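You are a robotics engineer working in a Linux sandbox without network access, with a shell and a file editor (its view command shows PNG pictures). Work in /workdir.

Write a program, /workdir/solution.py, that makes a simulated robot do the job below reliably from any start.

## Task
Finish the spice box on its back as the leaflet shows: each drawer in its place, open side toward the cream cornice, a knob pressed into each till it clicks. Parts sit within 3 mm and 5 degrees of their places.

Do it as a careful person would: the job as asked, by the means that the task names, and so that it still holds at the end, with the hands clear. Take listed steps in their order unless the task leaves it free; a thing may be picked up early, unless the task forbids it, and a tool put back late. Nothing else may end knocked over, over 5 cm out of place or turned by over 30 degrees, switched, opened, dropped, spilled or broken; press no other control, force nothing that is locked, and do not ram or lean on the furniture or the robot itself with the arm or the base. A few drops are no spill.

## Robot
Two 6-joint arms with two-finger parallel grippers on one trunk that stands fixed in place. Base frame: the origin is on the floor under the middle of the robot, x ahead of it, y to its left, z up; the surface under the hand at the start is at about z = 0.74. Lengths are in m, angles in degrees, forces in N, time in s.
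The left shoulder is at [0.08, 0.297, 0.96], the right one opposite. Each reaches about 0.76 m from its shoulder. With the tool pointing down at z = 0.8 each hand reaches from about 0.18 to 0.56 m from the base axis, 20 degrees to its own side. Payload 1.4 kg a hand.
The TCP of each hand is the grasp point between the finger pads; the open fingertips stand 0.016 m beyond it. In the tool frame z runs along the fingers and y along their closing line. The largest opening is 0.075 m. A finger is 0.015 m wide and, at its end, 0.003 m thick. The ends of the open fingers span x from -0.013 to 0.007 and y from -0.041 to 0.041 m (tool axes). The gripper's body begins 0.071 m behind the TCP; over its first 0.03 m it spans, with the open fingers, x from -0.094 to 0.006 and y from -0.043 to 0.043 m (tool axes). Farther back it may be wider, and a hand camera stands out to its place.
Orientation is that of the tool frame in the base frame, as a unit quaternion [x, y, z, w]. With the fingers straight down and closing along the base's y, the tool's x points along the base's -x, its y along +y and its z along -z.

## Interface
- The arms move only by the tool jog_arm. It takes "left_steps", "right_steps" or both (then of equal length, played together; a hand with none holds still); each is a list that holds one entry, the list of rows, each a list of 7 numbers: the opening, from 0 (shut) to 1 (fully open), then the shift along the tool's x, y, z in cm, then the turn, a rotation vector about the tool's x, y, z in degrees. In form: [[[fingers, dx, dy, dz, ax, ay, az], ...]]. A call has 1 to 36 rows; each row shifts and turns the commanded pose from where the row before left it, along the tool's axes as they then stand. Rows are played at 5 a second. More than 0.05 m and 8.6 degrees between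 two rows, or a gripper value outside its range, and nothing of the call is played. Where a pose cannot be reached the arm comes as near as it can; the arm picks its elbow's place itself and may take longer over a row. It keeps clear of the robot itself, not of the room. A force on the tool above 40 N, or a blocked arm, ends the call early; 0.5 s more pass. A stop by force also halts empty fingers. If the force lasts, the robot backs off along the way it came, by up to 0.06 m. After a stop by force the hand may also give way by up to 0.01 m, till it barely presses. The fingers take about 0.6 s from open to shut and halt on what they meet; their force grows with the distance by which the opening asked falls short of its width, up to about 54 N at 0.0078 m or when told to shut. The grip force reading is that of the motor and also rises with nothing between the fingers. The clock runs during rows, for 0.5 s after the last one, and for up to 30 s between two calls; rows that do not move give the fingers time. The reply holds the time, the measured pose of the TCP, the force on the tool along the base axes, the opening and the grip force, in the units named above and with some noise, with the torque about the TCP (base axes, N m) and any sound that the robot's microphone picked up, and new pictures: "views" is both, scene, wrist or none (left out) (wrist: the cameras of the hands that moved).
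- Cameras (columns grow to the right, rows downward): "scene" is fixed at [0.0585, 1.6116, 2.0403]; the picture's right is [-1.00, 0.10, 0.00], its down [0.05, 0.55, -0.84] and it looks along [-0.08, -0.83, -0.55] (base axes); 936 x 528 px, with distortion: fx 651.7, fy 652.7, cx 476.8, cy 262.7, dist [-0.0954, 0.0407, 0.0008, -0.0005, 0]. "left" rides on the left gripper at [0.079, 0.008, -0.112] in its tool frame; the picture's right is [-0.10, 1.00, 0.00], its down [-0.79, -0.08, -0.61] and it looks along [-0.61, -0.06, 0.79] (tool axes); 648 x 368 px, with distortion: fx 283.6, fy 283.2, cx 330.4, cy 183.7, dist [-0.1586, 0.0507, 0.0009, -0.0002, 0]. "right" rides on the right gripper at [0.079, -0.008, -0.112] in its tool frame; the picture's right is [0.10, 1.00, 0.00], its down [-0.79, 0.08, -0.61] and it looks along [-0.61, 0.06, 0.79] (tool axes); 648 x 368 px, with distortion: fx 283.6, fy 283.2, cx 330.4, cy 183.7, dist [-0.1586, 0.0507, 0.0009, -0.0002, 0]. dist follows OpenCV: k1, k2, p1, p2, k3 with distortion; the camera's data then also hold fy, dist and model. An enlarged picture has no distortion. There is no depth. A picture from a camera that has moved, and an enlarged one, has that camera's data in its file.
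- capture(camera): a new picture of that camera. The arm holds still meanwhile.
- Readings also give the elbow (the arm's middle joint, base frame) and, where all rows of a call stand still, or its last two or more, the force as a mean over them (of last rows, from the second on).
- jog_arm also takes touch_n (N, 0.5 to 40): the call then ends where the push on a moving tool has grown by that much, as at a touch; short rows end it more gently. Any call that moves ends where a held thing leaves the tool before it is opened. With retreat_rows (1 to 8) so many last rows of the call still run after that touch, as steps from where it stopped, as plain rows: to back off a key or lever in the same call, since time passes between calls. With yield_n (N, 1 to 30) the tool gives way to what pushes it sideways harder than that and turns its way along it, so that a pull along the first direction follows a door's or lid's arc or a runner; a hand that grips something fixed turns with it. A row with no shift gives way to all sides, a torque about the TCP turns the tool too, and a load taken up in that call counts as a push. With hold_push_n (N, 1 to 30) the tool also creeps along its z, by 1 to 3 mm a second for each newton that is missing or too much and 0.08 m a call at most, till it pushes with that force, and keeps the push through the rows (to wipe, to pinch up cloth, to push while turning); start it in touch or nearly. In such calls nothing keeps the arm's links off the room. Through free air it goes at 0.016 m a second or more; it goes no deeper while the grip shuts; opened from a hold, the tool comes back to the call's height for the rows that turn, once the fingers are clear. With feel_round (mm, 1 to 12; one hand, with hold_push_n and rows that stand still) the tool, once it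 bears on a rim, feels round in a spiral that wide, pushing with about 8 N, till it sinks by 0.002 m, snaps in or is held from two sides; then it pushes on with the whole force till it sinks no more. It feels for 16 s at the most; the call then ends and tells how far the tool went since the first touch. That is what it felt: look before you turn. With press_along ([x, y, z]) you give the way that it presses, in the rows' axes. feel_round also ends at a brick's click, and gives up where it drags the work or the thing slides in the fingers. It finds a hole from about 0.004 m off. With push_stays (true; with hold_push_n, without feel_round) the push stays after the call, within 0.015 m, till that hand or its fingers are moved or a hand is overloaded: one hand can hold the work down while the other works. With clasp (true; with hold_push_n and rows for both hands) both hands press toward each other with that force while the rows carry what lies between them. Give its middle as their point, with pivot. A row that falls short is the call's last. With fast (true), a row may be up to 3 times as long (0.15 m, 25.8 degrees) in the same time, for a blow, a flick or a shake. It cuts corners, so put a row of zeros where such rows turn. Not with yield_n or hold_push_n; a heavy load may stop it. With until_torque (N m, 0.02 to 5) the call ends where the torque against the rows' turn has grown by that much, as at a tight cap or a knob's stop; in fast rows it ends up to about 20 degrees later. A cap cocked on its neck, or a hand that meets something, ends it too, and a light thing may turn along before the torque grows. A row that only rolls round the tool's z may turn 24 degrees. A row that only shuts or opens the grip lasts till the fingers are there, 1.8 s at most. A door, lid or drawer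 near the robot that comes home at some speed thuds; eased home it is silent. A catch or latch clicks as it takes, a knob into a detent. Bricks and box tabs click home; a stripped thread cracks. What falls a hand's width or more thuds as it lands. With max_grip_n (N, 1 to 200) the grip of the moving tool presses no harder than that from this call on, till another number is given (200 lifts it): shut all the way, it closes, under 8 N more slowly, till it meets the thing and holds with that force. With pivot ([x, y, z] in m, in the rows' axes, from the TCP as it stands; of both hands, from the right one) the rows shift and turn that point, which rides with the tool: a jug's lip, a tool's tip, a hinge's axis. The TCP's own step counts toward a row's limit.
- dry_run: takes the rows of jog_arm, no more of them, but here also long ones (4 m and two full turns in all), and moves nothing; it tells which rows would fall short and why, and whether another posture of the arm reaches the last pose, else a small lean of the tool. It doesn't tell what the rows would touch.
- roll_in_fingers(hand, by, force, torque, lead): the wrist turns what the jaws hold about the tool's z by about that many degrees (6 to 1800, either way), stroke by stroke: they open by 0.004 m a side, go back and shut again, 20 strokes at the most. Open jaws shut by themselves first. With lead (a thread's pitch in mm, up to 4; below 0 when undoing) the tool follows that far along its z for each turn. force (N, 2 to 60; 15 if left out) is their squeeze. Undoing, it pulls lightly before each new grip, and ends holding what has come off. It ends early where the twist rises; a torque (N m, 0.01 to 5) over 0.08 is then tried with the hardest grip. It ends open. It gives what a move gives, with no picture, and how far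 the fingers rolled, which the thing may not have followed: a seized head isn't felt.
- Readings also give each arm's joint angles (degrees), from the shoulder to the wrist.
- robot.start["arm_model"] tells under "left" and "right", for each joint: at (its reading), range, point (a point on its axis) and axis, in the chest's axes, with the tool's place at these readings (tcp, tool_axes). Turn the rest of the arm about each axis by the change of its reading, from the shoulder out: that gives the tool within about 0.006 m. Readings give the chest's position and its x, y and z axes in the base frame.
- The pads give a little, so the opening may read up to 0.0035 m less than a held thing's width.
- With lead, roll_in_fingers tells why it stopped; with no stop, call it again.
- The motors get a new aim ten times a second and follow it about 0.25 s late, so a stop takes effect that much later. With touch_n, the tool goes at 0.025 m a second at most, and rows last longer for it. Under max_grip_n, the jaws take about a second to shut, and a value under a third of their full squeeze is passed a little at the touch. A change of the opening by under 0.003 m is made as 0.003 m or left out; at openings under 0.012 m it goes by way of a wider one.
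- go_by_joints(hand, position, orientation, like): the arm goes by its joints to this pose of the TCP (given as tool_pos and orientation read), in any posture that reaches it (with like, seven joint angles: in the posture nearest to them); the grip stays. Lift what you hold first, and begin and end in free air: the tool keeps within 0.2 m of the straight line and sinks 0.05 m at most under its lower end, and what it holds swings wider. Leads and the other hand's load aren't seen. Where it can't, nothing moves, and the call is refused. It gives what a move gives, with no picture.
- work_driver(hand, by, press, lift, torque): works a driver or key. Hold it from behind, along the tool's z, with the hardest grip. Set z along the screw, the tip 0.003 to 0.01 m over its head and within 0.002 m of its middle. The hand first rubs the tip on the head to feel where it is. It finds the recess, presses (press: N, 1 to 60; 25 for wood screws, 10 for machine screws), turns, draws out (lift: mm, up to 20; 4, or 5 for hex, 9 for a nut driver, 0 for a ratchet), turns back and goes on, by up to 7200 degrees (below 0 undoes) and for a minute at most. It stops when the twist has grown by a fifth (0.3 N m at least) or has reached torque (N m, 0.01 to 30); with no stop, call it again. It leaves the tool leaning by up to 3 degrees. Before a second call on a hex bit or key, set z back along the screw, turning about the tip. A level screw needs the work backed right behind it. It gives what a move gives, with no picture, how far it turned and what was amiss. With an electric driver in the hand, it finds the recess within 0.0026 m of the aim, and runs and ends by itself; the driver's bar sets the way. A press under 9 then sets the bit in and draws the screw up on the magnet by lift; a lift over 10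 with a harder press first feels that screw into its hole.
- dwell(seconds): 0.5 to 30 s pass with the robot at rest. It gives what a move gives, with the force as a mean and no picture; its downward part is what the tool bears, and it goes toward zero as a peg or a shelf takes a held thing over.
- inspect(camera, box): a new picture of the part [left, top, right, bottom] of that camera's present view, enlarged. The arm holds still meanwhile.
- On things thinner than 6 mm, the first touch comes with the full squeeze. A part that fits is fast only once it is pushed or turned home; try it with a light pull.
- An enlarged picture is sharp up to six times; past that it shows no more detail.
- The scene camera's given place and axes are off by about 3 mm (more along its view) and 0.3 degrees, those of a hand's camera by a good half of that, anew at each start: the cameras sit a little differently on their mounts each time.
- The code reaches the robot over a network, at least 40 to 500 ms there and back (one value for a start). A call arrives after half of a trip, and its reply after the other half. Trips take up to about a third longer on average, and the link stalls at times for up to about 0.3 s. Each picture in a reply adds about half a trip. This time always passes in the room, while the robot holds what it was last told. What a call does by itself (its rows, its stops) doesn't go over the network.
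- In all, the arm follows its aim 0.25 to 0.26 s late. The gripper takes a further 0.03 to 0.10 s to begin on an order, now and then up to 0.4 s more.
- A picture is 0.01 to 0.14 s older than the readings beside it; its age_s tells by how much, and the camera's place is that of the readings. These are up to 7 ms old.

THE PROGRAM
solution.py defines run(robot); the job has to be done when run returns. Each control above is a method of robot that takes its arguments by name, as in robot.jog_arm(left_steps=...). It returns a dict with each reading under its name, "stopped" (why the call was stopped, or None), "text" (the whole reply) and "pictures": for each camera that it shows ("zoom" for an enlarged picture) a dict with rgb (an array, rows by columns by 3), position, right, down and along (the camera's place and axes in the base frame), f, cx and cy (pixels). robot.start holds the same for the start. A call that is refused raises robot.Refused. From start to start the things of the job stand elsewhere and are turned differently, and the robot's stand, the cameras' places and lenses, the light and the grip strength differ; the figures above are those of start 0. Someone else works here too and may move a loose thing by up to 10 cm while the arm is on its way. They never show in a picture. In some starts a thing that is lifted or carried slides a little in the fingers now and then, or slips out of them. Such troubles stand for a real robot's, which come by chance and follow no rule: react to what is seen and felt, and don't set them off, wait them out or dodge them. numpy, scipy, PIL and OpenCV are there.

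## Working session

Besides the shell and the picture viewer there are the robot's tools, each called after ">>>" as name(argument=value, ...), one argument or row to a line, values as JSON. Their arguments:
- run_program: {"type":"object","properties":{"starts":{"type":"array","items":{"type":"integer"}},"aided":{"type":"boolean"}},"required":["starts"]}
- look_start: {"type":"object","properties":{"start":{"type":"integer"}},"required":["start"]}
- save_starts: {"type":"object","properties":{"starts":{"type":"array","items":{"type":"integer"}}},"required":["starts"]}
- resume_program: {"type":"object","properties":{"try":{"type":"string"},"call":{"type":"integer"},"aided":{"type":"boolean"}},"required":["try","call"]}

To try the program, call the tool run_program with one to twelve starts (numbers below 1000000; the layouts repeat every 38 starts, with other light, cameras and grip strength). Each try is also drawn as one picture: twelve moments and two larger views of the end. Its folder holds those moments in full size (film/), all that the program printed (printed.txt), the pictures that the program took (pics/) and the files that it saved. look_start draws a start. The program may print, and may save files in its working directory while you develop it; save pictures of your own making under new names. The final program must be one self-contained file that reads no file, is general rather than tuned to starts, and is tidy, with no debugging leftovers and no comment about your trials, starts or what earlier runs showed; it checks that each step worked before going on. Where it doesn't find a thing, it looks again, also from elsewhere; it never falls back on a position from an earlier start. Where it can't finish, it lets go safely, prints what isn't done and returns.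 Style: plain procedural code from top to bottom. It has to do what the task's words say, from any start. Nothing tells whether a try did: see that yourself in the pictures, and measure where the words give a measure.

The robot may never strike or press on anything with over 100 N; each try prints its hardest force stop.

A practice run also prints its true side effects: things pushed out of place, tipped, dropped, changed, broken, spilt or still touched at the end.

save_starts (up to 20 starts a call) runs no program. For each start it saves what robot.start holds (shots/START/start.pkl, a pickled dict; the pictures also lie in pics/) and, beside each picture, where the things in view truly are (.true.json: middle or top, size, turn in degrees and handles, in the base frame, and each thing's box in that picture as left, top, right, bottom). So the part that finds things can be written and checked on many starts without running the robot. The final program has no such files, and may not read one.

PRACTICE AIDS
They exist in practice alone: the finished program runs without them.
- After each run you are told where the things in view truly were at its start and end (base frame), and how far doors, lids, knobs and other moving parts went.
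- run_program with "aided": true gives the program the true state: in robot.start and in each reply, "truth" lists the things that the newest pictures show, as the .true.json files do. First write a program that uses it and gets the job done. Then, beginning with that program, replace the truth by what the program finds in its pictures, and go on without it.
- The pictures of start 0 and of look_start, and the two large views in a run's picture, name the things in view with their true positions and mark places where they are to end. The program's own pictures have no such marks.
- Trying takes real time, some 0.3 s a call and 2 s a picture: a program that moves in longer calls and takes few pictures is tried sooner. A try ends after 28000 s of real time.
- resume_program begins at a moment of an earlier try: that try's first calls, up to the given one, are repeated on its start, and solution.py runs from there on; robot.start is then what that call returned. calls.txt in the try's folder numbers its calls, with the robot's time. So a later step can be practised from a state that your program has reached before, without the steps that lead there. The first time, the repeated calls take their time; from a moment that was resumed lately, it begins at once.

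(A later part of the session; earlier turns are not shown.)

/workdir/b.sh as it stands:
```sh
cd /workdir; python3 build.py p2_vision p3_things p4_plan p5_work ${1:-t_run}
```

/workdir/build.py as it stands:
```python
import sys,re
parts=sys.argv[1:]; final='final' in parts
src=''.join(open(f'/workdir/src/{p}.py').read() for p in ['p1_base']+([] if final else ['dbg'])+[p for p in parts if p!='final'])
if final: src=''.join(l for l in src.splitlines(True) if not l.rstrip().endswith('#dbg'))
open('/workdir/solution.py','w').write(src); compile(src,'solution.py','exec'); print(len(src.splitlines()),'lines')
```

```bash
cd /workdir; ls; wc -l src/*.py; cat src/b.sh; cat src/p1_base.py
```

```text
b.sh
build.py
dev
grid.py
mont.py
pics
runs
shots
solution.py
src
src_023
start0
v
    43 src/dbg.py
   506 src/p1_base.py
   336 src/p2_vision.py
   399 src/p3_things.py
   214 src/p4_plan.py
   685 src/p5_work.py
    29 src/p6_run.py
    26 src/t_feel.py
    33 src/t_ilc.py
    86 src/t_knob.py
    26 src/t_meas.py
    24 src/t_probe.py
    16 src/t_res.py
    14 src/t_run.py
    20 src/t_step.py
    30 src/t_survey.py
    42 src/t_tilt.py
  2529 total
"""Finish the spice box: seven drawers into their cells, then a knob pressed into each.

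Places are kept in the box's frame: the origin is the middle of its face, x points to the cornice and z up.
Each arm first learns its own errors from pictures of the box; all else is then measured with the hand cameras.
"""
import functools
import itertools
from types import SimpleNamespace

import cv2
import numpy as np
from scipy.spatial.transform import Rotation

MM, DEG = 0.001, np.pi / 180
UP = np.array([0.0, 0.0, 1.0])
TIME_LIMIT = 4500
TIME_LIMIT = 2900  #dbg

# The work: sizes of the parts, and the cell that the leaflet gives to each drawer.
FACE_HEIGHT, BOARD, TABLE = 0.825, -76 * MM, -85 * MM
CELLS = {"blue": (27.5, 82.5), "teal": (27.5, 27.5), "green": (27.5, -27.5), "yellow": (27.5, -82.5),
         "purple": (-27.5, 73.33), "orange": (-27.5, 0.0), "cream": (-27.5, -73.33)}
CARCASS = np.array([(-61, -116, -76), (61, 116, 0)]) * MM
CORNICE = np.array([(61, -124, -76), (70, 124, 8)]) * MM
CREST = np.array([(70, -110, -76), (101, 110, -55)]) * MM
FEET = np.array([(-74, -112, -76), (-61, 112, -4)]) * MM
RACK = np.array([(-160, -170, -76), (-130, 170, -64)]) * MM
PLANK = np.array([(-195, -400, -85), (135, 400, -76)]) * MM
KNOB_SEAT, PEG_END, DRAWER_FOOT = 14.5 * MM, -24.5 * MM * UP, -70 * MM * UP
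AREA = np.array([(-230, -540), (220, 540)]) * MM

# The arms: joint ranges, the wrist's place in the tool frame, and how far each joint trails and jumps.
SHOULDERS = {"left": (0.06, 0.3, 0.96), "right": (0.06, -0.3, 0.96)}
BEAM = np.array([(-0.2, -0.435, 0.795), (0.16, 0.435, 0.86)])
WRIST = np.array([-44.0, 0.0, -166.2]) * MM
LOWEST = np.array([-148, -88, 2, -88, -88, -118]) * DEG
HIGHEST = np.array([148, 118, 175, 88, 88, 118]) * DEG
TRAIL = np.array([0.42, 1.6, 1.0, 1.35, 1.2, 1.0]) * DEG
USUAL_TRAILS = np.array([(-0.35, -0.1, -0.3, -1.3, -1.1, -1.0), (0.35, 0.5, -0.2, 1.3, 1.1, 1.0)]) * DEG
TRAILS_PER_LOAD = np.array([(0, -0.2, -0.18, -0.3, 0, 0), (0, 0.09, 0.19, 0, 0, 0)]) * DEG
JUMP = np.array([0.35, 0.55, 0.6, 0.5, 0.45, 0.35]) * DEG
STIFFNESS = np.array([80.0, 80, 80, 10, 10, 10])
# Under a light pull a joint gives by these shares of it: at once, and over five seconds.
FLEX, CREEP = np.array([0.4, 0.05, 0.12, 0.12, 0.04, 0.08]), np.array([0.35, 0.04, 0.1, 0.04, 0.01, 0.02])
EASE = 0.55 * TRAIL * (FLEX + CREEP)
ROW_UNITS = np.r_[[DEG] * 3, [10 * MM] * 3]
FULL_OPENING, PAD, FINGERTIP = 75 * MM, np.array([-2.5, 0, 9.5]) * MM, np.array([-2.5, 0, 16]) * MM

# An arm's errors: joint offsets, sag per N m, gear play, the stand's place and the camera's seat.
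OFFSET, SAG, PLAY, STAND, SEAT = (slice(k, k + 6) for k in range(0, 30, 6))
ERROR_UNITS = np.r_[[DEG] * 21, [MM] * 3, [DEG] * 3, [MM] * 3]
USUAL_ERRORS = ERROR_UNITS * np.r_[[0] * 6, 0, 0.055, 0.02, 0.35, 0.55, 0, -0.14, -0.05, -0.02, -0.08, -0.13, -0.1,
                                   0, -0.9, 0, 0, 0, 0, [0] * 6]
ERROR_SPREAD = ERROR_UNITS * np.r_[0.5, 0.4, 0.6, 4, 1.5, 2.5, 0.01, 0.02, 0.03, 0.15, 0.2, 0.01, [0.03] * 6,
                                   0.2, 0.3, 1, 40, 40, 10, 0.17, 0.17, 0.17, 1.7, 1.7, 3]
VIEW_SCATTER = np.diag(np.r_[[0.1 * DEG] * 3, [0.4 * MM] * 3] ** 2)


# ---------------------------------------------------------------- poses

def pose(rotation, position):
    shape = np.broadcast_shapes(np.shape(rotation)[:-2], np.shape(position)[:-1])
    out = np.zeros(shape + (4, 4))
    out[..., :3, :3], out[..., :3, 3], out[..., 3, 3] = rotation, position, 1
    return out


def shift(position):
    return pose(np.eye(3), position)


def turn(axis, angle):
    vector = np.multiply.outer(angle, np.eye(3)["xyz".index(axis)])
    return twist(np.concatenate([vector, 0 * vector], -1))


def twist(motion):
    """The pose for a rotation vector followed by a position."""
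    motion = np.asarray(motion, float)
    rotation = Rotation.from_rotvec(motion[..., :3].reshape(-1, 3)).as_matrix()
    return pose(rotation.reshape(motion.shape[:-1] + (3, 3)), motion[..., 3:])


def untwist(frame):
    vector = Rotation.from_matrix(frame[..., :3, :3].reshape(-1, 3, 3)).as_rotvec()
    return np.concatenate([vector.reshape(frame.shape[:-2] + (3,)), frame[..., :3, 3]], -1)


def inverse(frame):
    back = np.swapaxes(frame[..., :3, :3], -1, -2)
    return pose(back, -(back @ frame[..., :3, 3:])[..., 0])


def carried(frame, points):
    """Points of a frame (or of each of several frames) in the outer frame."""
    origin = frame[..., :3, 3] if np.ndim(points) == 1 else frame[..., None, :3, 3]
    return points @ np.swapaxes(frame[..., :3, :3], -1, -2) + origin


def length(vectors):
    return np.linalg.norm(vectors, axis=-1)


def unit(vectors):
    return vectors / np.maximum(length(vectors), 1e-12)[..., None]


def corners(block):
    return np.array(list(itertools.product(*np.transpose(block))))


def grown(block, margin):
    return block + np.array([[-margin], [margin]])


def lattice(low, high, step):
    axes = [np.linspace(a, b, int(np.ceil((b - a) / step)) + 1) for a, b in zip(low, high)]
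    return np.stack(np.meshgrid(*axes, indexing="ij"), -1).reshape(-1, len(axes))


def crossed(points, eye, block):
    """Whether a block lies between the points and the eye."""
    way = np.where(abs(eye - points) < 1e-9, 1e-9, eye - points)
    low, high = (block[0] + 0.3 * MM - points) / way, (block[1] - 0.3 * MM - points) / way
    enter, leave = np.minimum(low, high).max(-1), np.maximum(low, high).min(-1)
    return (leave > np.maximum(enter, 0)) & (enter < 1)


# ---------------------------------------------------------------- the arm's geometry and its errors

def forward(joints):
    """The tool's pose, seen from the shoulder."""
    swing, upper, elbow, wrist, side, roll = (joints[..., k, None] for k in range(6))
    outward = np.concatenate([np.cos(swing), np.sin(swing), 0 * swing], -1)
    pitch = upper + elbow + wrist
    links = [np.sin(a) * outward + np.cos(a) * UP
             for a in (upper, upper + elbow - 13.76 * DEG, pitch, pitch + np.pi / 2)]
    centre = 0.02 * outward + 0.264 * links[0] + 0.2522 * links[1] + 0.074 * links[2]
    z = np.cos(side) * links[2] + np.sin(side) * np.cross(UP, outward)
    x = np.cos(roll) * links[3] + np.sin(roll) * np.cross(z, links[3])
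    rotation = np.stack([x, np.cross(z, x), z], -1)
    return pose(rotation, centre - rotation @ WRIST)


def backward(tool):
    """The joints for a pose seen from the shoulder, and how far the elbow is from being stretched."""
    centre, x, z = carried(tool, WRIST), tool[..., :3, 0], tool[..., :3, 2]
    swing = np.arctan2(centre[..., 1], centre[..., 0])
    cos, sin = np.cos(swing), np.sin(swing)
    pitch = np.arctan2(z[..., 0] * cos + z[..., 1] * sin, z[..., 2]) % (2 * np.pi)
    side = np.arcsin(np.clip(z[..., 1] * cos - z[..., 0] * sin, -1, 1))
    unrolled = np.stack([np.cos(pitch) * cos, np.cos(pitch) * sin, -np.sin(pitch)], -1)
    roll = np.arctan2((x * np.cross(z, unrolled)).sum(-1), (x * unrolled).sum(-1))
    out = length(centre[..., :2]) - 0.02 - 0.074 * np.sin(pitch)
    rise = centre[..., 2] - 0.074 * np.cos(pitch)
    bend = np.arccos(np.clip((out ** 2 + rise ** 2 - 0.264 ** 2 - 0.2522 ** 2) / (2 * 0.264 * 0.2522), -1, 1))
    upper = np.arctan2(out, rise) - np.arctan2(0.2522 * np.sin(bend), 0.264 + 0.2522 * np.cos(bend))
    elbow = bend + 13.76 * DEG
    return np.stack([swing, upper, elbow, pitch - upper - elbow, side, roll], -1), bend


def gravity(joints):
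    """The torque of the arm's weight on each joint."""
    upper, elbow, wrist, side = (joints[..., k] for k in range(1, 5))
    pitch = upper + elbow + wrist
    on_wrist = np.sin(pitch) * (1.0 + 0.52 * np.cos(side))
    on_elbow = on_wrist + 5.2 * np.sin(upper + elbow - 13.76 * DEG)
    return np.stack([0 * side, on_elbow + 8.3 * np.sin(upper), on_elbow, on_wrist,
                     0.52 * np.sin(side) * np.cos(pitch), 0 * side], -1)


def deflection(errors, joints, way):
    """How far the links stand from where the motors read."""
    return errors[OFFSET] + errors[SAG] * gravity(joints) + errors[PLAY] * way


def tool_at(arm, joints, way=0, errors=None):
    errors = arm.errors if errors is None else errors
    return arm.root @ twist(errors[STAND]) @ forward(joints + deflection(errors, joints, way))


def tool_now(arm):
    return tool_at(arm, arm.joints, arm.way)


def camera_at(arm, joints, way=0, errors=None):
    errors = arm.errors if errors is None else errors
    return tool_at(arm, joints, way, errors) @ arm.mount @ twist(errors[SEAT])


def joints_for(arm, tool):
    """The readings that put the true tool at a pose, and the room left to the nearest joint's end."""
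    links, bend = backward(inverse(arm.root @ twist(arm.errors[STAND])) @ tool)
    joints = links - deflection(arm.errors, links - deflection(arm.errors, links, 0), 0)
    return joints, np.minimum(np.minimum(joints - LOWEST, HIGHEST - joints).min(-1), bend - 8 * DEG)


def error_slopes(arm, joints, way):
    """How the camera's pose changes with each of the arm's errors."""
    back = inverse(camera_at(arm, joints, way))
    return np.stack([untwist(camera_at(arm, joints, way, arm.errors + step) @ back) / 1e-6
                     for step in np.eye(30) * 1e-6], -1)


def camera_doubt(arm, joints, way=0):
    slopes = error_slopes(arm, joints, way)
    return slopes @ arm.doubt @ np.swapaxes(slopes, -1, -2) + VIEW_SCATTER


def calibrate(arm):
    """Fit the arm's errors to all its sights of the box."""
    joints, way, seen, weight = (np.array(column) for column in zip(*arm.sights))
    for _ in range(4):
        miss = untwist(seen @ inverse(camera_at(arm, joints, way)))
        slopes = error_slopes(arm, joints, way)
        trust = weight / (1 + np.einsum("ni,nij,nj->n", miss, weight, miss) / 30)[:, None, None]
        pull = np.swapaxes(slopes, 1, 2) @ trust
        arm.doubt = np.linalg.inv((pull @ slopes).sum(0) + np.diag(ERROR_SPREAD ** -2))
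        arm.errors = arm.errors + arm.doubt @ ((pull @ miss[..., None]).sum(0)[:, 0]
                                               + (USUAL_ERRORS - arm.errors) / ERROR_SPREAD ** 2)


# ---------------------------------------------------------------- the hand's shape and what is in its way

def hand_parts(opening):
    """Convex parts of the gripper in the tool frame: fingertips, finger roots, their slides and the body."""
    tip = [(3, 16, 3), (-8, 16, 3), (6, 6, 4), (-14, 8, 4), (8, -10, 7), (-25, -10, 7)]
    root = [(8, -10, 7), (-25, -10, 7), (11, -44, 22), (-46, -44, 22)]
    slide = [(11, -44, 22), (-94, -52, 22), (13, -75, 24), (-94, -75, 24)]
    parts = [np.array([(x * MM, side * (opening / 2 + outer * thick * MM), z * MM) for x, z, thick in shape
                       for outer in (0, 1)]) for shape in (tip, root, slide) for side in (1, -1)]
    return parts + [corners(np.array([(-94, -43, -90), (10, 43, -66)]) * MM)]


@functools.cache
def hand_points(opening):
    """Points on the hand's surface: those of the fingertips, and those of all the rest."""
    parts = hand_parts(opening)
    spans = [np.linspace(a, b, count) for part, count in zip(parts, (3, 3, 3, 3, 6, 6, 6))
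             for a, b in itertools.combinations(part, 2)]
    points = np.vstack(spans)
    points = points[np.unique(np.round(points / (5 * MM)), axis=0, return_index=True)[1]]
    points = points[(points[:, 2] > -67 * MM) | (points[:, 0] > 9 * MM) | (abs(points[:, 1]) > 42 * MM)]
    ring = np.array([(np.cos(a), np.sin(a), 0) for a in np.arange(8) * np.pi / 4])
    camera = np.array([(x, y, z) for x, z in ((90, -96), (104, -112), (88, -126), (74, -108)) for y in (-19, 0, 19)])
    rest = [points[points[:, 2] < -11 * MM], camera * MM, np.linspace((10, 0, -108), (70, 0, -108), 4) * MM,
            WRIST + 55 * MM * ring, WRIST + 32 * MM * ring + 50 * MM * UP]
    return points[points[:, 2] >= -11 * MM], np.vstack(rest)


def map_cells(points):
    return (np.clip((points[..., 0] + 0.7) / (2 * MM) + 0.5, 0, 599).astype(np.int32),
            np.clip((points[..., 1] + 0.9) / (2 * MM) + 0.5, 0, 899).astype(np.int32))


def raise_map(heights, points, top=None):
    """Raise the map to a solid's top all over its footprint."""
    patch = np.zeros(heights.shape, np.uint8)
    cv2.fillConvexPoly(patch, cv2.convexHull(np.column_stack(map_cells(points)[::-1])), 1)
    np.maximum(heights, points[:, 2].max() if top is None else top, out=heights, where=patch > 0)


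def map_room(job, without=None):
    """Map the height of all that a hand could meet, grown sideways by 0, 2, 6 and 12 mm."""
    heights = np.full((600, 900), TABLE, np.float32)
    body = np.array([grown(BEAM, -25 * MM), [(-0.2, -0.07, 0), (0.05, 0.07, 2)], [(0, 0.24, 0), (0.12, 0.36, 1.0)],
                     [(0, -0.36, 0), (0.12, -0.24, 1.0)]])
    box = CARCASS, CORNICE, CREST, FEET
    for frame, blocks in ((np.eye(4), box), (job.board, (PLANK, RACK)), (job.arms[0].body, body)):
        for block in blocks:
            raise_map(heights, carried(frame, corners(block)))
    x, y = np.meshgrid(np.arange(600) * 2 * MM - 0.7, np.arange(900) * 2 * MM - 0.9, indexing="ij")
    x, y, _ = carried(inverse(job.leaflet), np.dstack([x, y, 0 * x])).transpose(2, 0, 1)
    sheet = (abs(y) < (0.22 if job.surveyed else 0.35)) & (x < 0.25)
    np.maximum(heights, TABLE + np.minimum(2 * (x + 5 * MM), 0.275), out=heights, where=sheet)
    if not job.surveyed:
        raise_map(heights, np.c_[corners(AREA), np.zeros(4)])
    for thing in job.drawers + job.knobs:
        if thing is not without and thing.pose is not None:
            for part in thing.shape.solids:
                raise_map(heights, carried(thing.pose, part))
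    job.heights = {margin: cv2.dilate(heights, cv2.getStructuringElement(cv2.MORPH_ELLIPSE, (margin + 1,) * 2))
                   for margin in (0, 2, 6, 12)}


def beside_beam(arm, joints):
    """The tool's poses in the robot's base frame: the true ones, and those by which the robot guards itself."""
    return np.array([inverse(arm.body) @ tool_at(arm, joints), shift(arm.shoulder) @ forward(joints)])


def beam_room(arm, joints, points):
    """For each posture, how far some points of the hand stay from the beam of the robot's stand."""
    frames, room = beside_beam(arm, joints).astype(np.float32), np.full(len(joints), 0.1)
    near = np.nonzero((frames[1, :, 0, 3] < 0.42) & (frames[1, :, 2, 3] < 0.97))[0]
    for part in np.array_split(near, len(near) // 1500 + 1):
        placed = carried(frames[:, part], points.astype(np.float32))
        room[part] = length(placed - np.clip(placed, *BEAM.astype(np.float32))).min((0, 2))
    return room


def raised(arm, tools, height, tips):
    """Poses some height above others, and so far out from the beam that the fingertips can pass it."""
    placed = carried(beside_beam(arm, joints_for(arm, tools)[0]), tips)
    beneath = (placed[..., 2] < BEAM[1, 2]) & (abs(placed[..., 1]) < BEAM[1, 1] + 15 * MM)
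    out = np.clip(beneath * (BEAM[1, 0] + 10 * MM - placed[..., 0]), 0, 25 * MM).max((0, -1))
    return shift(np.multiply.outer(height, UP) + np.multiply.outer(out, arm.body[:3, 0])) @ tools


def headroom(heights, frames, points):
    """For each frame, how far the lowest of its points stands over the map."""
    out = np.empty(len(frames))
    for k in range(0, len(frames), 4000):
        placed = carried(frames[k:k + 4000].astype(np.float32), points.astype(np.float32))
        out[k:k + 4000] = (placed[..., 2] - heights[map_cells(placed)]).min(-1)
    return out


# ---------------------------------------------------------------- moving an arm

def new_arm(name, start):
    arm = SimpleNamespace(name=name, shoulder=np.array(SHOULDERS[name]), errors=USUAL_ERRORS.copy(),
                          doubt=np.diag(ERROR_SPREAD ** 2), sights=[], way=np.zeros(6), joints=None,
                          trails=USUAL_TRAILS.copy(), grip=1.0, load=np.zeros((0, 3)), snaps=0)
    read(arm, start)
    side = 1 if name == "right" else -1
    arm.mount = pose(Rotation.from_matrix([[0.0975 * side, -0.7871, -0.6091], [0.9952, 0.0771 * side, 0.0597 * side],
                                           [0, -0.612, 0.7909]]).as_matrix(), (0.079, -0.00775 * side, -0.11235))
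    arm.root = shift(arm.shoulder - (0.44, -0.06, FACE_HEIGHT))
    arm.lens_bias = start["pictures"][name]["position"] - arm.shoulder - (forward(arm.joints) @ arm.mount)[:3, 3]
    arm.aim = arm.joints.copy()
    return arm


def read(arm, reply):
    """Take the joints from the tool's reading and the dials together, and follow the play in their gears."""
    rotation = Rotation.from_quat(reply[arm.name + "_orientation"]).as_matrix()
    told = pose(rotation, np.array(reply[arm.name + "_tool_pos"]) - arm.shoulder)
    side = 1 if arm.name == "right" else -1
    dials = np.array(reply[arm.name + "_joint angles"])[[0, 1, 3, 4, 5, 6]] - (0, 0, 0, 0, 90, 0)
    dials = dials * (side, 1, 1, 1, -side, side) * DEG
    misses = untwist(inverse(told) @ forward(dials + np.vstack([np.zeros(6), np.eye(6) * 1e-5]))) * (1, 1, 1, 15, 15, 15)
    slopes = (misses[1:] - misses[0]) / 1e-5
    joints = dials - np.linalg.solve(slopes @ slopes.T + np.eye(6), slopes @ misses[0])
    if arm.joints is not None:
        arm.way = np.clip(arm.way + (joints - arm.joints) / (0.15 * DEG), -1, 1)
    arm.joints, arm.opening, arm.time = joints, reply[arm.name + "_gripper_width"], reply["time"]
    arm.snaps += any(sound in line for line in reply["text"].splitlines() if line.startswith("heard")
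                     for sound in ("snap", "click"))
    arm.force, arm.text = np.array(reply[arm.name + "_ft_force"]), reply["text"]  #dbg


def overdue(job):
    return max(arm.time for arm in job.arms) > TIME_LIMIT


def regain_aim(job, arm):
    """Make the commanded pose known again by sending the arm to where it is."""
    here = forward(np.clip(arm.joints, LOWEST + DEG, HIGHEST - DEG))
    try:
        read(arm, job.robot.go_by_joints(hand=arm.name, position=(here[:3, 3] + arm.shoulder).tolist(),
                                         orientation=Rotation.from_matrix(here[:3, :3]).as_quat().tolist()))
    except job.robot.Refused:
        log("regain refused")  #dbg
    arm.aim = backward(here)[0]


def play(job, arm, aims, grip=None, still=1, pace=1.0):
    """Send the joints' aim through some postures. Tells whether all rows were played."""
    arm.grip = arm.grip if grip is None else float(np.clip(grip, 0, 1))
    path = [arm.aim]
    for aim in np.clip(np.reshape(aims, (-1, 6)), LOWEST + 0.3 * DEG, HIGHEST - 0.3 * DEG):
        frames = forward(np.linspace(path[-1], aim, 21))
        steps = untwist(inverse(frames[:-1]) @ frames[1:])
        count = 20 * max(length(steps[:, 3:]).max() / (40 * MM), length(steps[:, :3]).max() / (7.5 * DEG)) / pace
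        path += list(np.linspace(path[-1], aim, max(int(np.ceil(count)), 1) + 1)[1:])
    commanded, rows = forward(arm.aim), []
    for frame in forward(np.array(path))[1:]:
        step = np.round(untwist(inverse(commanded) @ frame) / ROW_UNITS, 2)
        commanded = commanded @ twist(step * ROW_UNITS)
        rows.append([arm.grip, *np.roll(step, 3).tolist()])
    rows += [[arm.grip] + [0.0] * 6] * still
    for k in range(0, len(rows), 36):
        try:
            reply = job.robot.jog_arm(**{arm.name + "_steps": [rows[k:k + 36]]})
        except job.robot.Refused:
            log("  REFUSED", rows[k:k + 36])  #dbg
            regain_aim(job, arm)
            return False
        read(arm, reply)
        trace(job, arm, reply)  #dbg
        if reply["stopped"] or "out of reach" in reply["text"]:
            arm.halted = carried(tool_now(arm), PAD)
            regain_aim(job, arm)
            return False
    arm.aim = backward(commanded)[0]
    return True


def trail(arm, joints, way):
    """How far each joint trails its aim when it moves one way."""
    trails = arm.trails + TRAILS_PER_LOAD * gravity(joints)
    return np.where(way > 0, trails[1], trails[0])


def bearing(arm, tip, force):
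    """How far the joints' aims must lead for a point of the tool to push with a force."""
    points = carried(tool_at(arm, arm.joints + np.vstack([np.zeros(6), np.eye(6) * 1e-5])), tip)
    return (points[1:] - points[0]) @ force / 1e-5 / STIFFNESS


def follow(job, arm, postures, pace=1.0, push=None, still=1):
    """Bring the joints through some postures, each aim leading by what its joint trails and by a push."""
    aims, last = [], arm.joints
    for posture in np.reshape(postures, (-1, 6)):
        lead = trail(arm, posture, posture - last) * (abs(posture - last) > 0.02 * DEG)
        aims += [last + lead] * (len(aims) == 0) + [posture + lead]
        before, last = last, posture
    if push is not None:
        return play(job, arm, aims + push, pace=pace, still=still)
    done = play(job, arm, aims, pace=pace, still=still)
    surprise = arm.aim - arm.joints - lead
    if done: DBG.trails.append((arm.name, arm.joints, last - before, arm.aim - arm.joints, pace, len(arm.load)))  #dbg
    telling = done & (abs(surprise) < TRAIL) & ((np.arange(6) > 0) | (pace < 0.5))
    arm.trails += 0.2 * surprise * telling * [last - before < -DEG, last - before > DEG]
    return done


def settle(job, arm, goal, tip, within, lean, gap=0.0, tries=12):
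    """Bring a point of the tool to its place in a goal pose, or a gap above it on the shoulder's arc through it.

    A joint that has far to go is made to jump; the others creep under a pull too light to break them loose.
    Gives the miss that is left, as a multiple of the one allowed.
    """
    weights = 1 / np.r_[[lean] * 3, within, within, 0.6 * gap or within]
    pull, stuck = np.zeros(6), np.zeros(6)
    for attempt in range(tries + 1):
        frames = tool_at(arm, arm.joints + np.vstack([np.zeros(6), np.eye(6) * 1e-5]), arm.way)
        frames = np.concatenate([frames, goal[None]])
        changes = np.c_[untwist(frames[1:] @ inverse(frames[0]))[:, :3],
                        carried(frames[1:], tip) - carried(frames[0], tip)]
        if gap:
            changes[:, :5] -= np.outer(changes[:, 5] / changes[1, 5], changes[1, :5])
            changes[6, 5] += gap
        slopes, miss = (changes[:6] * weights).T / 1e-5, changes[6] * weights
        off = max(length(miss[:3]), length(miss[3:5]), abs(miss[5]))
        if off < 1 or attempt == tries:
            log("  settle", attempt, changes[6] / np.r_[[DEG] * 3, [MM] * 3])  #dbg
            return off
        step = np.linalg.solve(slopes.T @ slopes + np.diag(0.02 / EASE ** 2), slopes.T @ miss)
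        way = np.sign(step)
        step -= arm.errors[PLAY] * (way - arm.way) * (abs(step) > 0.03 * DEG)
        lead, jumping, before = trail(arm, arm.joints, way), abs(step) > 0.65 * JUMP, arm.joints
        pull = np.clip((step + FLEX * pull) / (FLEX + CREEP), -0.55 * TRAIL, 0.55 * TRAIL) * ~jumping.any()
        stuck *= jumping & (way == np.sign(stuck))
        if not play(job, arm, before + pull + (step + lead + stuck) * jumping, still=1 if jumping.any() else 24):
            break
        if DBG.verbose: log("     ", changes[6] / np.r_[[DEG] * 3, [MM] * 3], step / DEG, jumping * 1, (arm.joints - before) / DEG)  #dbg
        stuck = np.where(abs(arm.joints - before) < 0.4 * JUMP, stuck + 0.6 * JUMP * way, 0)
    return np.inf


def moving_parts(arm):
    tips, rest = hand_points(round(max(arm.opening, arm.grip * FULL_OPENING), 3))
    return np.vstack([tips, arm.load]), rest


def free_room(job, arm, joints, points):
    """For each posture, how far some points of the hand stay from everything."""
    return np.minimum(headroom(job.heights[12], tool_at(arm, joints), points), beam_room(arm, joints, points))


def travel(job, arm, goal):
    """Go to a posture through free air, straight or by way of higher postures."""
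    points = np.vstack(moving_parts(arm))
    for _ in range(2):
        lifts = np.array([(0, 0, 0, 0, 0, 0)] + [(0, -a, -b, c, 0, 0) for a, b, c in
                         ((5, 0, 0), (10, 0, 0), (18, 0, 0), (30, 0, 0), (5, 8, 4), (10, 16, 8), (16, 26, 12))]) * DEG
        ends = np.array([arm.joints, goal])
        vias = [(np.linspace(*ends, 4)[1:3] + lift) for lift in lifts]
        vias += [ends + (a, b) for a in lifts for b in lifts]
        routes = np.array([[ends[0], *np.clip(via, LOWEST + 3 * DEG, HIGHEST - 3 * DEG), ends[1]] for via in vias])
        samples = np.concatenate([np.linspace(routes[:, k], routes[:, k + 1], count, axis=1)
                                  for k, count in enumerate((10, 24, 10))], 1)
        frames = tool_at(arm, samples)
        room = free_room(job, arm, samples.reshape(-1, 6), points).reshape(len(routes), -1)
        gone = np.cumsum(length(np.diff(frames[..., :3, 3], axis=1, prepend=frames[:, :1, :3, 3])), 1)
        wanted = np.minimum(room[:, :1] + 0.4 * gone, room[:, -1:] + 0.4 * (gone[:, -1:] - gone))
        lack = np.maximum(np.minimum(wanted, 35 * MM) - room, 0).max(1)
        best = (gone[:, -1] + 30 * lack).argmin()
        if lack[best] > 10 * MM: log("  tight route", lack[best], room[best].min())  #dbg
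        if follow(job, arm, routes[best, 1:], still=2):
            return True
    return False


def park(job, arm):
    side = np.sign(arm.shoulder[1])
    if abs(arm.joints[0] - side * 45 * DEG) > 5 * DEG or tool_now(arm)[2, 3] < 0.17:
        travel(job, arm, np.array([side * 45, 0, 88, 72, 0, 0]) * DEG)


def use(job, arm):
    """Clear the table's air for one arm."""
    if job.active not in (None, arm):
        park(job, job.active)
    job.active = armcat: src/b.sh: No such file or directory
```

```bash
cd /workdir; cat src/p2_vision.py
```

```text
# ---------------------------------------------------------------- pictures and edges

def project(shot, points):
    """Pixels for points of the box's frame."""
    return pixels(shot, carried(inverse(shot.pose), points))


def pixels(lens, local):
    depth = np.maximum(local[..., 2], MM)
    x, y = local[..., 0] / depth, local[..., 1] / depth
    k1, k2, p1, p2 = lens.dist[:4]
    radius = np.minimum(x * x + y * y, 4)
    scale = 1 + k1 * radius + k2 * radius ** 2
    return np.stack([x * scale + 2 * p1 * x * y + p2 * (radius + 2 * x * x),
                     y * scale + p1 * (radius + 2 * y * y) + 2 * p2 * x * y], -1) * lens.focus + lens.centre


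def sample(image, spots, smooth=True):
    grid = np.clip(spots, -9, 4000).reshape(-1, spots.shape[-2], 2).astype(np.float32)
    values = cv2.remap(image, grid, None, cv2.INTER_LINEAR if smooth else cv2.INTER_NEAREST,
                       borderMode=cv2.BORDER_REPLICATE)
    return values.reshape(spots.shape[:-1] + image.shape[2:])


def in_view(shot, spots):
    return sample(shot.free, spots, False) > 0


def in_the_open(arm, points, eyes):
    """Which points neither the box nor the robot's beam hides from the eyes."""
    back = inverse(arm.body)
    return ~(crossed(points, eyes, CARCASS - 4 * MM * UP)
             | crossed(carried(back, points), carried(back, eyes), grown(BEAM, 12 * MM)))


def visible(shot, points):
    if len(points) == 0:
        return np.zeros(0, bool)
    return in_view(shot, project(shot, points)) & in_the_open(shot.arm, points, shot.pose[:3, 3])


def develop(arm, picture):
    """A picture with its camera's true pose and a mask of where the hand does not cover it."""
    told = pose(Rotation.from_matrix(np.c_[picture["right"], picture["down"], picture["along"]]).as_matrix(),
                picture["position"] - arm.shoulder - arm.lens_bias)
    seat = inverse(forward(arm.joints) @ arm.mount) @ told
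    shot = SimpleNamespace(arm=arm, joints=arm.joints, way=arm.way, seat=seat, rgb=picture["rgb"],
                           pose=camera_at(arm, arm.joints, arm.way) @ seat, zoom=picture["f"] / 284,
                           focus=np.array([picture["f"], picture.get("fy", picture["f"])]),
                           centre=np.array([picture["cx"], picture["cy"]]), dist=picture.get("dist", np.zeros(5)))
    shot.grain = max(1, shot.zoom / 2)
    shot.tone = cv2.GaussianBlur(np.sqrt(shot.rgb.astype(np.float32) / 255), (0, 0), 0.7 * shot.grain)
    shot.tool = tool_now(arm)
    covered = np.zeros(shot.rgb.shape[:2], np.uint8)
    for part in hand_parts(arm.opening):
        cv2.fillConvexPoly(covered, cv2.convexHull(project(shot, carried(shot.tool, part)).astype(np.int32)), 1)
    shot.free = (cv2.distanceTransform(1 - covered, cv2.DIST_L2, 3) > 4 * shot.zoom).astype(np.uint8)
    cv2.rectangle(shot.free, (0, 0), (covered.shape[1] - 1, covered.shape[0] - 1), 0, 6)
    return shot


def photograph(job, arm, around=None):
    """A picture from a hand, whole or enlarged around some points."""
    if around is None:
        shot = develop(arm, job.robot.capture(camera=arm.name)["pictures"][arm.name])
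    else:
        spots = pixels(arm.lens, carried(inverse(camera_at(arm, arm.joints, arm.way)), around))
        size = np.array(arm.lens.rgb.shape[1::-1])
        half = size / 2 * np.clip((np.ptp(spots, axis=0) / size).max(), 1 / 6, 0.7)
        middle = np.clip((spots.min(0) + spots.max(0)) / 2, half, size - half)
        box = np.r_[middle - half, middle + half].round().astype(int).tolist()
        shot = develop(arm, job.robot.inspect(camera=arm.name, box=box)["pictures"]["zoom"])
    keep(job, shot)  #dbg
    return shot


def rectangle(low, high, z):
    ring = [(low[0], low[1], z), (high[0], low[1], z), (high[0], high[1], z), (low[0], high[1], z)]
    return [(ring[k], ring[(k + 1) % 4]) for k in range(4)]


def circle(centre, radius, count):
    """Points on a level circle, with their directions."""
    angles = np.arange(count) * 2 * np.pi / count
    outward = np.c_[np.cos(angles), np.sin(angles), 0 * angles]
    return np.c_[centre + radius * outward, np.cross(UP, outward)]


def dotted(lines, step):
    """Points along lines, with their directions."""
    dots = []
    for a, b in np.array(lines, float):
        count = max(3, int(length(b - a) / step))
        dots.append(np.c_[a + np.outer((np.arange(count) + 0.8) / (count + 0.6), b - a), [unit(b - a)] * count])
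    return np.vstack(dots)


def face_lines():
    lines = rectangle(*CARCASS, 0)
    for x, y in CELLS.values():
        half = np.array([23.4, 23.3 if x > 0 else 32.5])
        lines += rectangle(((x, y) - half) * MM, ((x, y) + half) * MM, 0)
    return lines


def box_outline(with_board):
    """What gives the box's edges that an eye sees, with or without those of the board on which it lies."""
    sides = [((CARCASS[0, 0], y, 0), (CARCASS[0, 0], y, BOARD)) for y in CARCASS[:, 1]]
    dots = [dotted(face_lines() + sides + rectangle(*CORNICE, CORNICE[1, 2])[1:2], 6 * MM),
            dotted(rectangle(*CARCASS, -75 * MM), 11 * MM)]
    if with_board:
        dots += [dotted(rectangle(*RACK, RACK[1, 2]) + rectangle(*PLANK, -75.6 * MM)
                        + rectangle((-0.09, -0.15), (0.1, 0.15), -75.6 * MM), 11 * MM)]
        dots += [circle((-0.145, 0.05 * k, RACK[1, 2]), 3.8 * MM, 8) for k in range(-3, 4)]
    dots = np.vstack(dots)
    return lambda eye: dots[~crossed(dots[:, :3], eye, CARCASS) & ~crossed(dots[:, :3], eye, CORNICE)]


BOX, BOX_AND_BOARD = box_outline(False), box_outline(True)


def edges_in(shot, frame, outline):
    """An outline's points that a picture shows: in their own frame, as pixels, and the pixels' normals."""
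    dots = outline(carried(inverse(frame), shot.pose[:3, 3]))
    placed = carried(frame, np.array([dots[:, :3], dots[:, :3] + 0.1 * MM * dots[:, 3:]]))
    spots, ahead = project(shot, placed)
    shown = visible(shot, placed[0])
    return dots[shown, :3], spots[shown], unit(ahead - spots)[shown, ::-1] * (-1, 1)


def nearest_edges(shot, spots, normals, reach):
    """How far along each normal a picture's edge lies, in grains, and how strong it is."""
    offsets = np.arange(-reach - 1, reach + 1.01, 0.5)
    across = spots[:, None] + offsets[:, None] * normals[:, None] * shot.grain
    along = (normals[:, ::-1] * (-1, 1))[:, None] * shot.grain
    profile = sum(sample(shot.tone, across + k * along) for k in (-1, 0, 1)) / 3
    slope = length(profile[:, 2:] - profile[:, :-2])
    before, peak, after = slope[:, :-2], slope[:, 1:-1], slope[:, 2:]
    merit = peak * (peak >= before) * (peak > after) * np.exp(-0.5 * (offsets[2:-2] / (0.8 * reach)) ** 2)
    best = np.arange(len(spots)), merit.argmax(1)
    bulge = np.minimum(before[best] - 2 * peak[best] + after[best], -1e-6)
    return offsets[2:-2][best[1]] + np.clip(0.25 * (before[best] - after[best]) / bulge, -0.3, 0.3), merit[best]


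def fit(outline, frame, shots, stiffness, reaches):
    """Move a frame till its outline lies on the pictures' edges. Gives the frame, its firmness and the hits."""
    start, firmness, hits = frame, np.zeros((6, 6)), np.zeros(0, bool)
    for reach in reaches:
        slopes, gaps, found = [], [], []
        for shot in shots:
            points, spots, normals = edges_in(shot, frame, outline)
            if len(points):
                gap, merit = nearest_edges(shot, spots, normals, reach)
                nudged = project(shot, carried(frame, points + 1e-5 * np.eye(3)[:, None]))
                push = ((nudged - spots) * normals).sum(-1).T / 1e-5 / shot.grain
                slopes, gaps, found = slopes + [np.c_[np.cross(points, push), push]], gaps + [gap], found + [merit]
        if not slopes:
            break
        slopes, gaps, found = np.vstack(slopes), np.concatenate(gaps), np.concatenate(found) > 0.01
        step, drift = np.zeros(6), untwist(inverse(start) @ frame)
        for scale in (0.6, 0.4, 0.25, 0.2, 0.2):
            pull = slopes.T * (found / (1 + ((gaps - slopes @ step) / (scale * reach)) ** 2))
            firmness = pull @ slopes
            step = np.linalg.solve(firmness + stiffness, pull @ gaps - stiffness @ drift)
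        frame, hits = frame @ twist(step), found & (abs(gaps - slopes @ step) < 0.6)
    return SimpleNamespace(pose=frame, firmness=firmness, hits=hits.sum(), share=hits.sum() / max(len(hits), 1))


def best_slide(shot, frame, outline, reach):
    """The shift in pixels that lays an outline best on a picture's edges, and how well."""
    _, spots, normals = edges_in(shot, frame, outline)
    if len(spots) < 8:
        return np.zeros(2), 0
    spots, normals = spots[::len(spots) // 200 + 1], normals[::len(spots) // 200 + 1]
    tone = cv2.GaussianBlur(shot.tone, (0, 0), shot.grain)
    slides = lattice((-reach, -reach), (reach, reach), 1.5) * shot.grain
    moved = spots + slides[:, None]
    change = length(sample(tone, moved + normals * shot.grain) - sample(tone, moved - normals * shot.grain))
    merit = (np.minimum(change, 0.08) * in_view(shot, moved)).mean(1)
    return slides[merit.argmax()], merit.max()


# ---------------------------------------------------------------- finding the box and learning the arms' errors

def learn(shot, firmness):
    """Let an arm learn its errors from a picture whose pose is known."""
    weight = np.linalg.inv(np.linalg.inv(firmness + np.eye(6)) + VIEW_SCATTER)
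    shot.arm.sights.append((shot.joints, shot.way, shot.pose @ inverse(shot.seat), weight))
    calibrate(shot.arm)


def anchor(shot, outline, least):
    """Correct a picture's pose by the box's edges, where at least so many of their points are found."""
    arm = shot.arm  #dbg
    doubt = camera_doubt(shot.arm, shot.joints, shot.way)
    blur = 3 * np.sqrt(np.trace(doubt[3:, 3:])) / length(shot.pose[:3, 3]) * shot.focus[0] / shot.grain
    frame = np.eye(4)
    if blur > 5:
        slide = best_slide(shot, frame, outline, min(blur, 36))[0] / shot.focus[0]
        frame = shot.pose @ twist([-slide[1], slide[0], 0, 0, 0, 0]) @ inverse(shot.pose)
    match = fit(outline, frame, [shot], np.linalg.inv(doubt) / 4, (5, 4, 3, 2, 2) if blur > 5 else (3, 2, 2))
    log("  anchor", arm.name, f"blur {blur:.0f} hits {match.hits} share {match.share:.2f}", untwist(match.pose) / np.r_[[DEG] * 3, [MM] * 3])  #dbg
    if match.hits < least or match.share < 0.5:
        return False
    shot.pose = inverse(match.pose) @ shot.pose
    learn(shot, match.firmness)
    return True


def find_box(shot, outline, cameras):
    """Search a picture for the box's face, from some guesses at its camera's turn. Gives the fit's firmness."""
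    step = 2 * MM
    pattern = np.zeros((2, 71, 126), np.float32)
    for a, b in (np.array(face_lines())[..., :2] + (0.07, 0.125)) / step:
        cv2.line(pattern[int(a[1] == b[1])], a[::-1].round().astype(int), b[::-1].round().astype(int), 1)
    pattern = [cv2.GaussianBlur(lines, (0, 0), 1) for lines in pattern]
    plan = np.dstack([*np.meshgrid(np.arange(-0.26, 0.26, step), np.arange(-0.42, 0.42, step), indexing="ij"),
                      np.zeros((260, 420))])
    guesses = []
    for camera in cameras:
        shot.pose = camera
        spots = project(shot, plan)
        view, shown = sample(shot.tone[..., 0].copy(), spots), in_view(shot, spots)
        merit = sum(cv2.matchTemplate(np.minimum(abs(np.gradient(view, axis=k)), 0.04) * shown, pattern[k],
                                      cv2.TM_CCOEFF) for k in (0, 1))
        row, column = np.unravel_index(merit.argmax(), merit.shape)
        guesses.append((merit.max(), shift(-plan[row + 35, column + 62]) @ shot.pose))
    matches = []
    for _, camera in sorted(guesses, key=lambda guess: -guess[0])[:6]:
        shot.pose = camera
        match = fit(outline, np.eye(4), [shot], np.eye(6) * 1e3, (5, 5, 4, 3, 2, 2))
        matches.append((match.hits, match.share, inverse(match.pose) @ camera, match.firmness))
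    hits, share, shot.pose, firmness = max(matches, key=lambda match: match[0])
    log("  find_box", shot.arm.name, [(int(m[0]), round(float(m[1]), 2)) for m in matches])  #dbg
    return firmness if hits > (150 if outline is BOX else 230) and share > 0.6 else None


def find_trunk(job):
    """Place the robot's base where the arms' errors put it, and then where the pictures show its beam's front."""
    arms = [arm for arm in job.arms if arm.sights] or job.arms
    first, last = (arms[k].root @ twist(arms[k].errors[STAND]) @ shift(-arms[k].shoulder) for k in (0, -1))
    body, slides = first @ twist(untwist(inverse(first) @ last) / 2), np.arange(-24, 25) * MM
    merit = 0.3 - abs(slides)
    for shot, z in itertools.product(job.shots, BEAM[:, 2]):
        edge = lattice((BEAM[1, 0], -0.42, z), (BEAM[1, 0], 0.42, z), 0.01)
        spots = project(shot, carried(body @ shift(np.outer(slides, (1, 0, 0))), edge))
        near = length(carried(body, edge) - shot.pose[:3, 3]) < 0.35
        if z == BEAM[1, 2] or carried(inverse(body), shot.pose[:3, 3])[0] > BEAM[1, 0] + 0.05:
            steps = np.gradient(sample(shot.tone, spots).mean(-1), axis=0)
            merit = merit + (np.minimum(abs(steps), 0.02) * (in_view(shot, spots).all(0) & near)).sum(1)
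    log("  trunk", len(job.shots), slides[merit.argmax()] / MM, merit.max(), np.median(merit))  #dbg
    for arm in job.arms:
        arm.body = body @ shift((slides[merit.argmax()] * (merit.max() > 1.5 * np.median(merit)), 0, 0))
    map_room(job)


def viewpoints(job, arm, targets, near, far, clear=30 * MM, count=3000):
    """Postures from which the hand's camera sees one of some points over the fingers."""
    draw = job.random.uniform
    targets = np.reshape(targets, (-1, 3))
    targets = targets[job.random.integers(len(targets), size=count)]
    outward = targets - arm.root[:3, 3]
    tools = (turn("z", np.arctan2(outward[:, 1], outward[:, 0]) + draw(-1.7, 1.7, count))
             @ turn("y", np.pi - draw(-0.5, 0.9, count)) @ turn("x", draw(-0.6, 0.6, count)))
    rays = unit(np.c_[draw(-0.3, 0.3, count), draw(-0.45, -0.25, count), np.ones(count)])
    sighted = carried(arm.mount, rays * draw(near, far, (count, 1)))
    tools[:, :3, 3] = targets - (tools[:, :3, :3] @ sighted[..., None])[..., 0]
    joints, room = joints_for(arm, tools)
    able = (room > 5 * DEG) & (abs(joints[:, 0]) < 80 * DEG) & (joints[:, 1] > -35 * DEG)
    joints = joints[able]
    return joints[free_room(job, arm, joints, np.vstack(hand_points(FULL_OPENING) + (arm.load,))) > clear][:400]


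def sighted_from(arm, joints, points, far=0.42):
    """For each posture, which points its camera shows well."""
    cameras = camera_at(arm, joints)
    local, eyes = carried(inverse(cameras), points), cameras[:, None, :3, 3]
    return (in_view(arm.lens, pixels(arm.lens, local)) & (abs(local[..., 0]) < 0.85 * local[..., 2])
            & (length(local) < far) & (unit(eyes - points)[..., 2] > 0.5)
            & in_the_open(arm, points, eyes) & ~crossed(points, eyes, CORNICE))


def meet_box(job, arm):
    """Look from several places till the box is found."""
    side = np.sign(arm.shoulder[1])
    for x, y, z, heading, tilt in ((0.34, 0.14, 1.0, -35, 10), (0.4, 0.08, 1.0, -35, 15), (0.28, 0.1, 1.0, -40, 5),
                                   (0.36, 0.04, 1.0, -55, 15), (0.36, 0.25, 1.0, -50, 10), (0.3, 0.0, 1.0, -30, 5)):
        tool = shift(np.array([x, side * y, z]) - arm.shoulder) @ turn("z", side * heading * DEG)
        follow(job, arm, backward(tool @ turn("y", np.pi - tilt * DEG))[0], still=2)
        shot = photograph(job, arm)
        errors = np.array([(0, 0, 0, wrist, 0, roll) for wrist in np.arange(-7.5, 8, 3) for roll in (-3.5, 0, 3.5)])
        firmness = find_box(shot, BOX_AND_BOARD, camera_at(arm, shot.joints + errors * DEG) @ shot.seat)
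        if firmness is not None:
            arm.root = shift((shot.pose - camera_at(arm, shot.joints))[:3, 3] * (1, 1, 0)) @ arm.root
            learn(shot, firmness)
            for _ in range(3):
                calibrate(arm)
            job.shots.append(shot)
            return True
    return False


def study_box(job, arm, count):
    """Look at the box from the postures about which the arm's errors are least known."""
    marks = np.c_[lattice(CARCASS[0, :2], CARCASS[1, :2], 0.04), np.zeros(35)]
    postures = viewpoints(job, arm, marks * 0.5, 0.19, 0.36, count=6000)
    postures = postures[sighted_from(arm, postures, marks).mean(1) > 0.7]
    for _ in range(count):
        doubt = np.trace(camera_doubt(arm, postures)[:, 3:, 3:], axis1=1, axis2=2)
        best = (np.sqrt(doubt) * (1 - 0.05 * abs(postures - arm.joints).max(1))).argmax()
        travel(job, arm, postures[best])
        job.shots.append(photograph(job, arm))
        anchor(job.shots[-1], BOX_AND_BOARD, 110)
        postures = np.delete(postures, best, 0)


def survey(job, arm, points, wanted):
    """Take pictures till each point has been shown as often as wanted. Gives what is still wanted."""
    postures = viewpoints(job, arm, points[wanted > 0], 0.24, 0.36) if wanted.max() > 0 else []
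    if len(postures) == 0:
        return wanted
    shown, chosen = sighted_from(arm, postures, points), []
    for _ in range(9):
        gain = shown @ np.maximum(wanted, 0) ** 2
        if gain.max() < 0.012 * len(points):
            break
        chosen.append(postures[gain.argmax()])
        wanted = wanted - shown[gain.argmax()]
        shown[abs(postures - chosen[-1]).max(1) < 15 * DEG] = False
    while chosen:
        travel(job, arm, chosen.pop(length(np.array(chosen) - arm.joints).argmin()))
        job.shots.append(photograph(job, arm))
        anchor(job.shots[-1], BOX if job.ready else BOX_AND_BOARD, 110)
    return wanted
```

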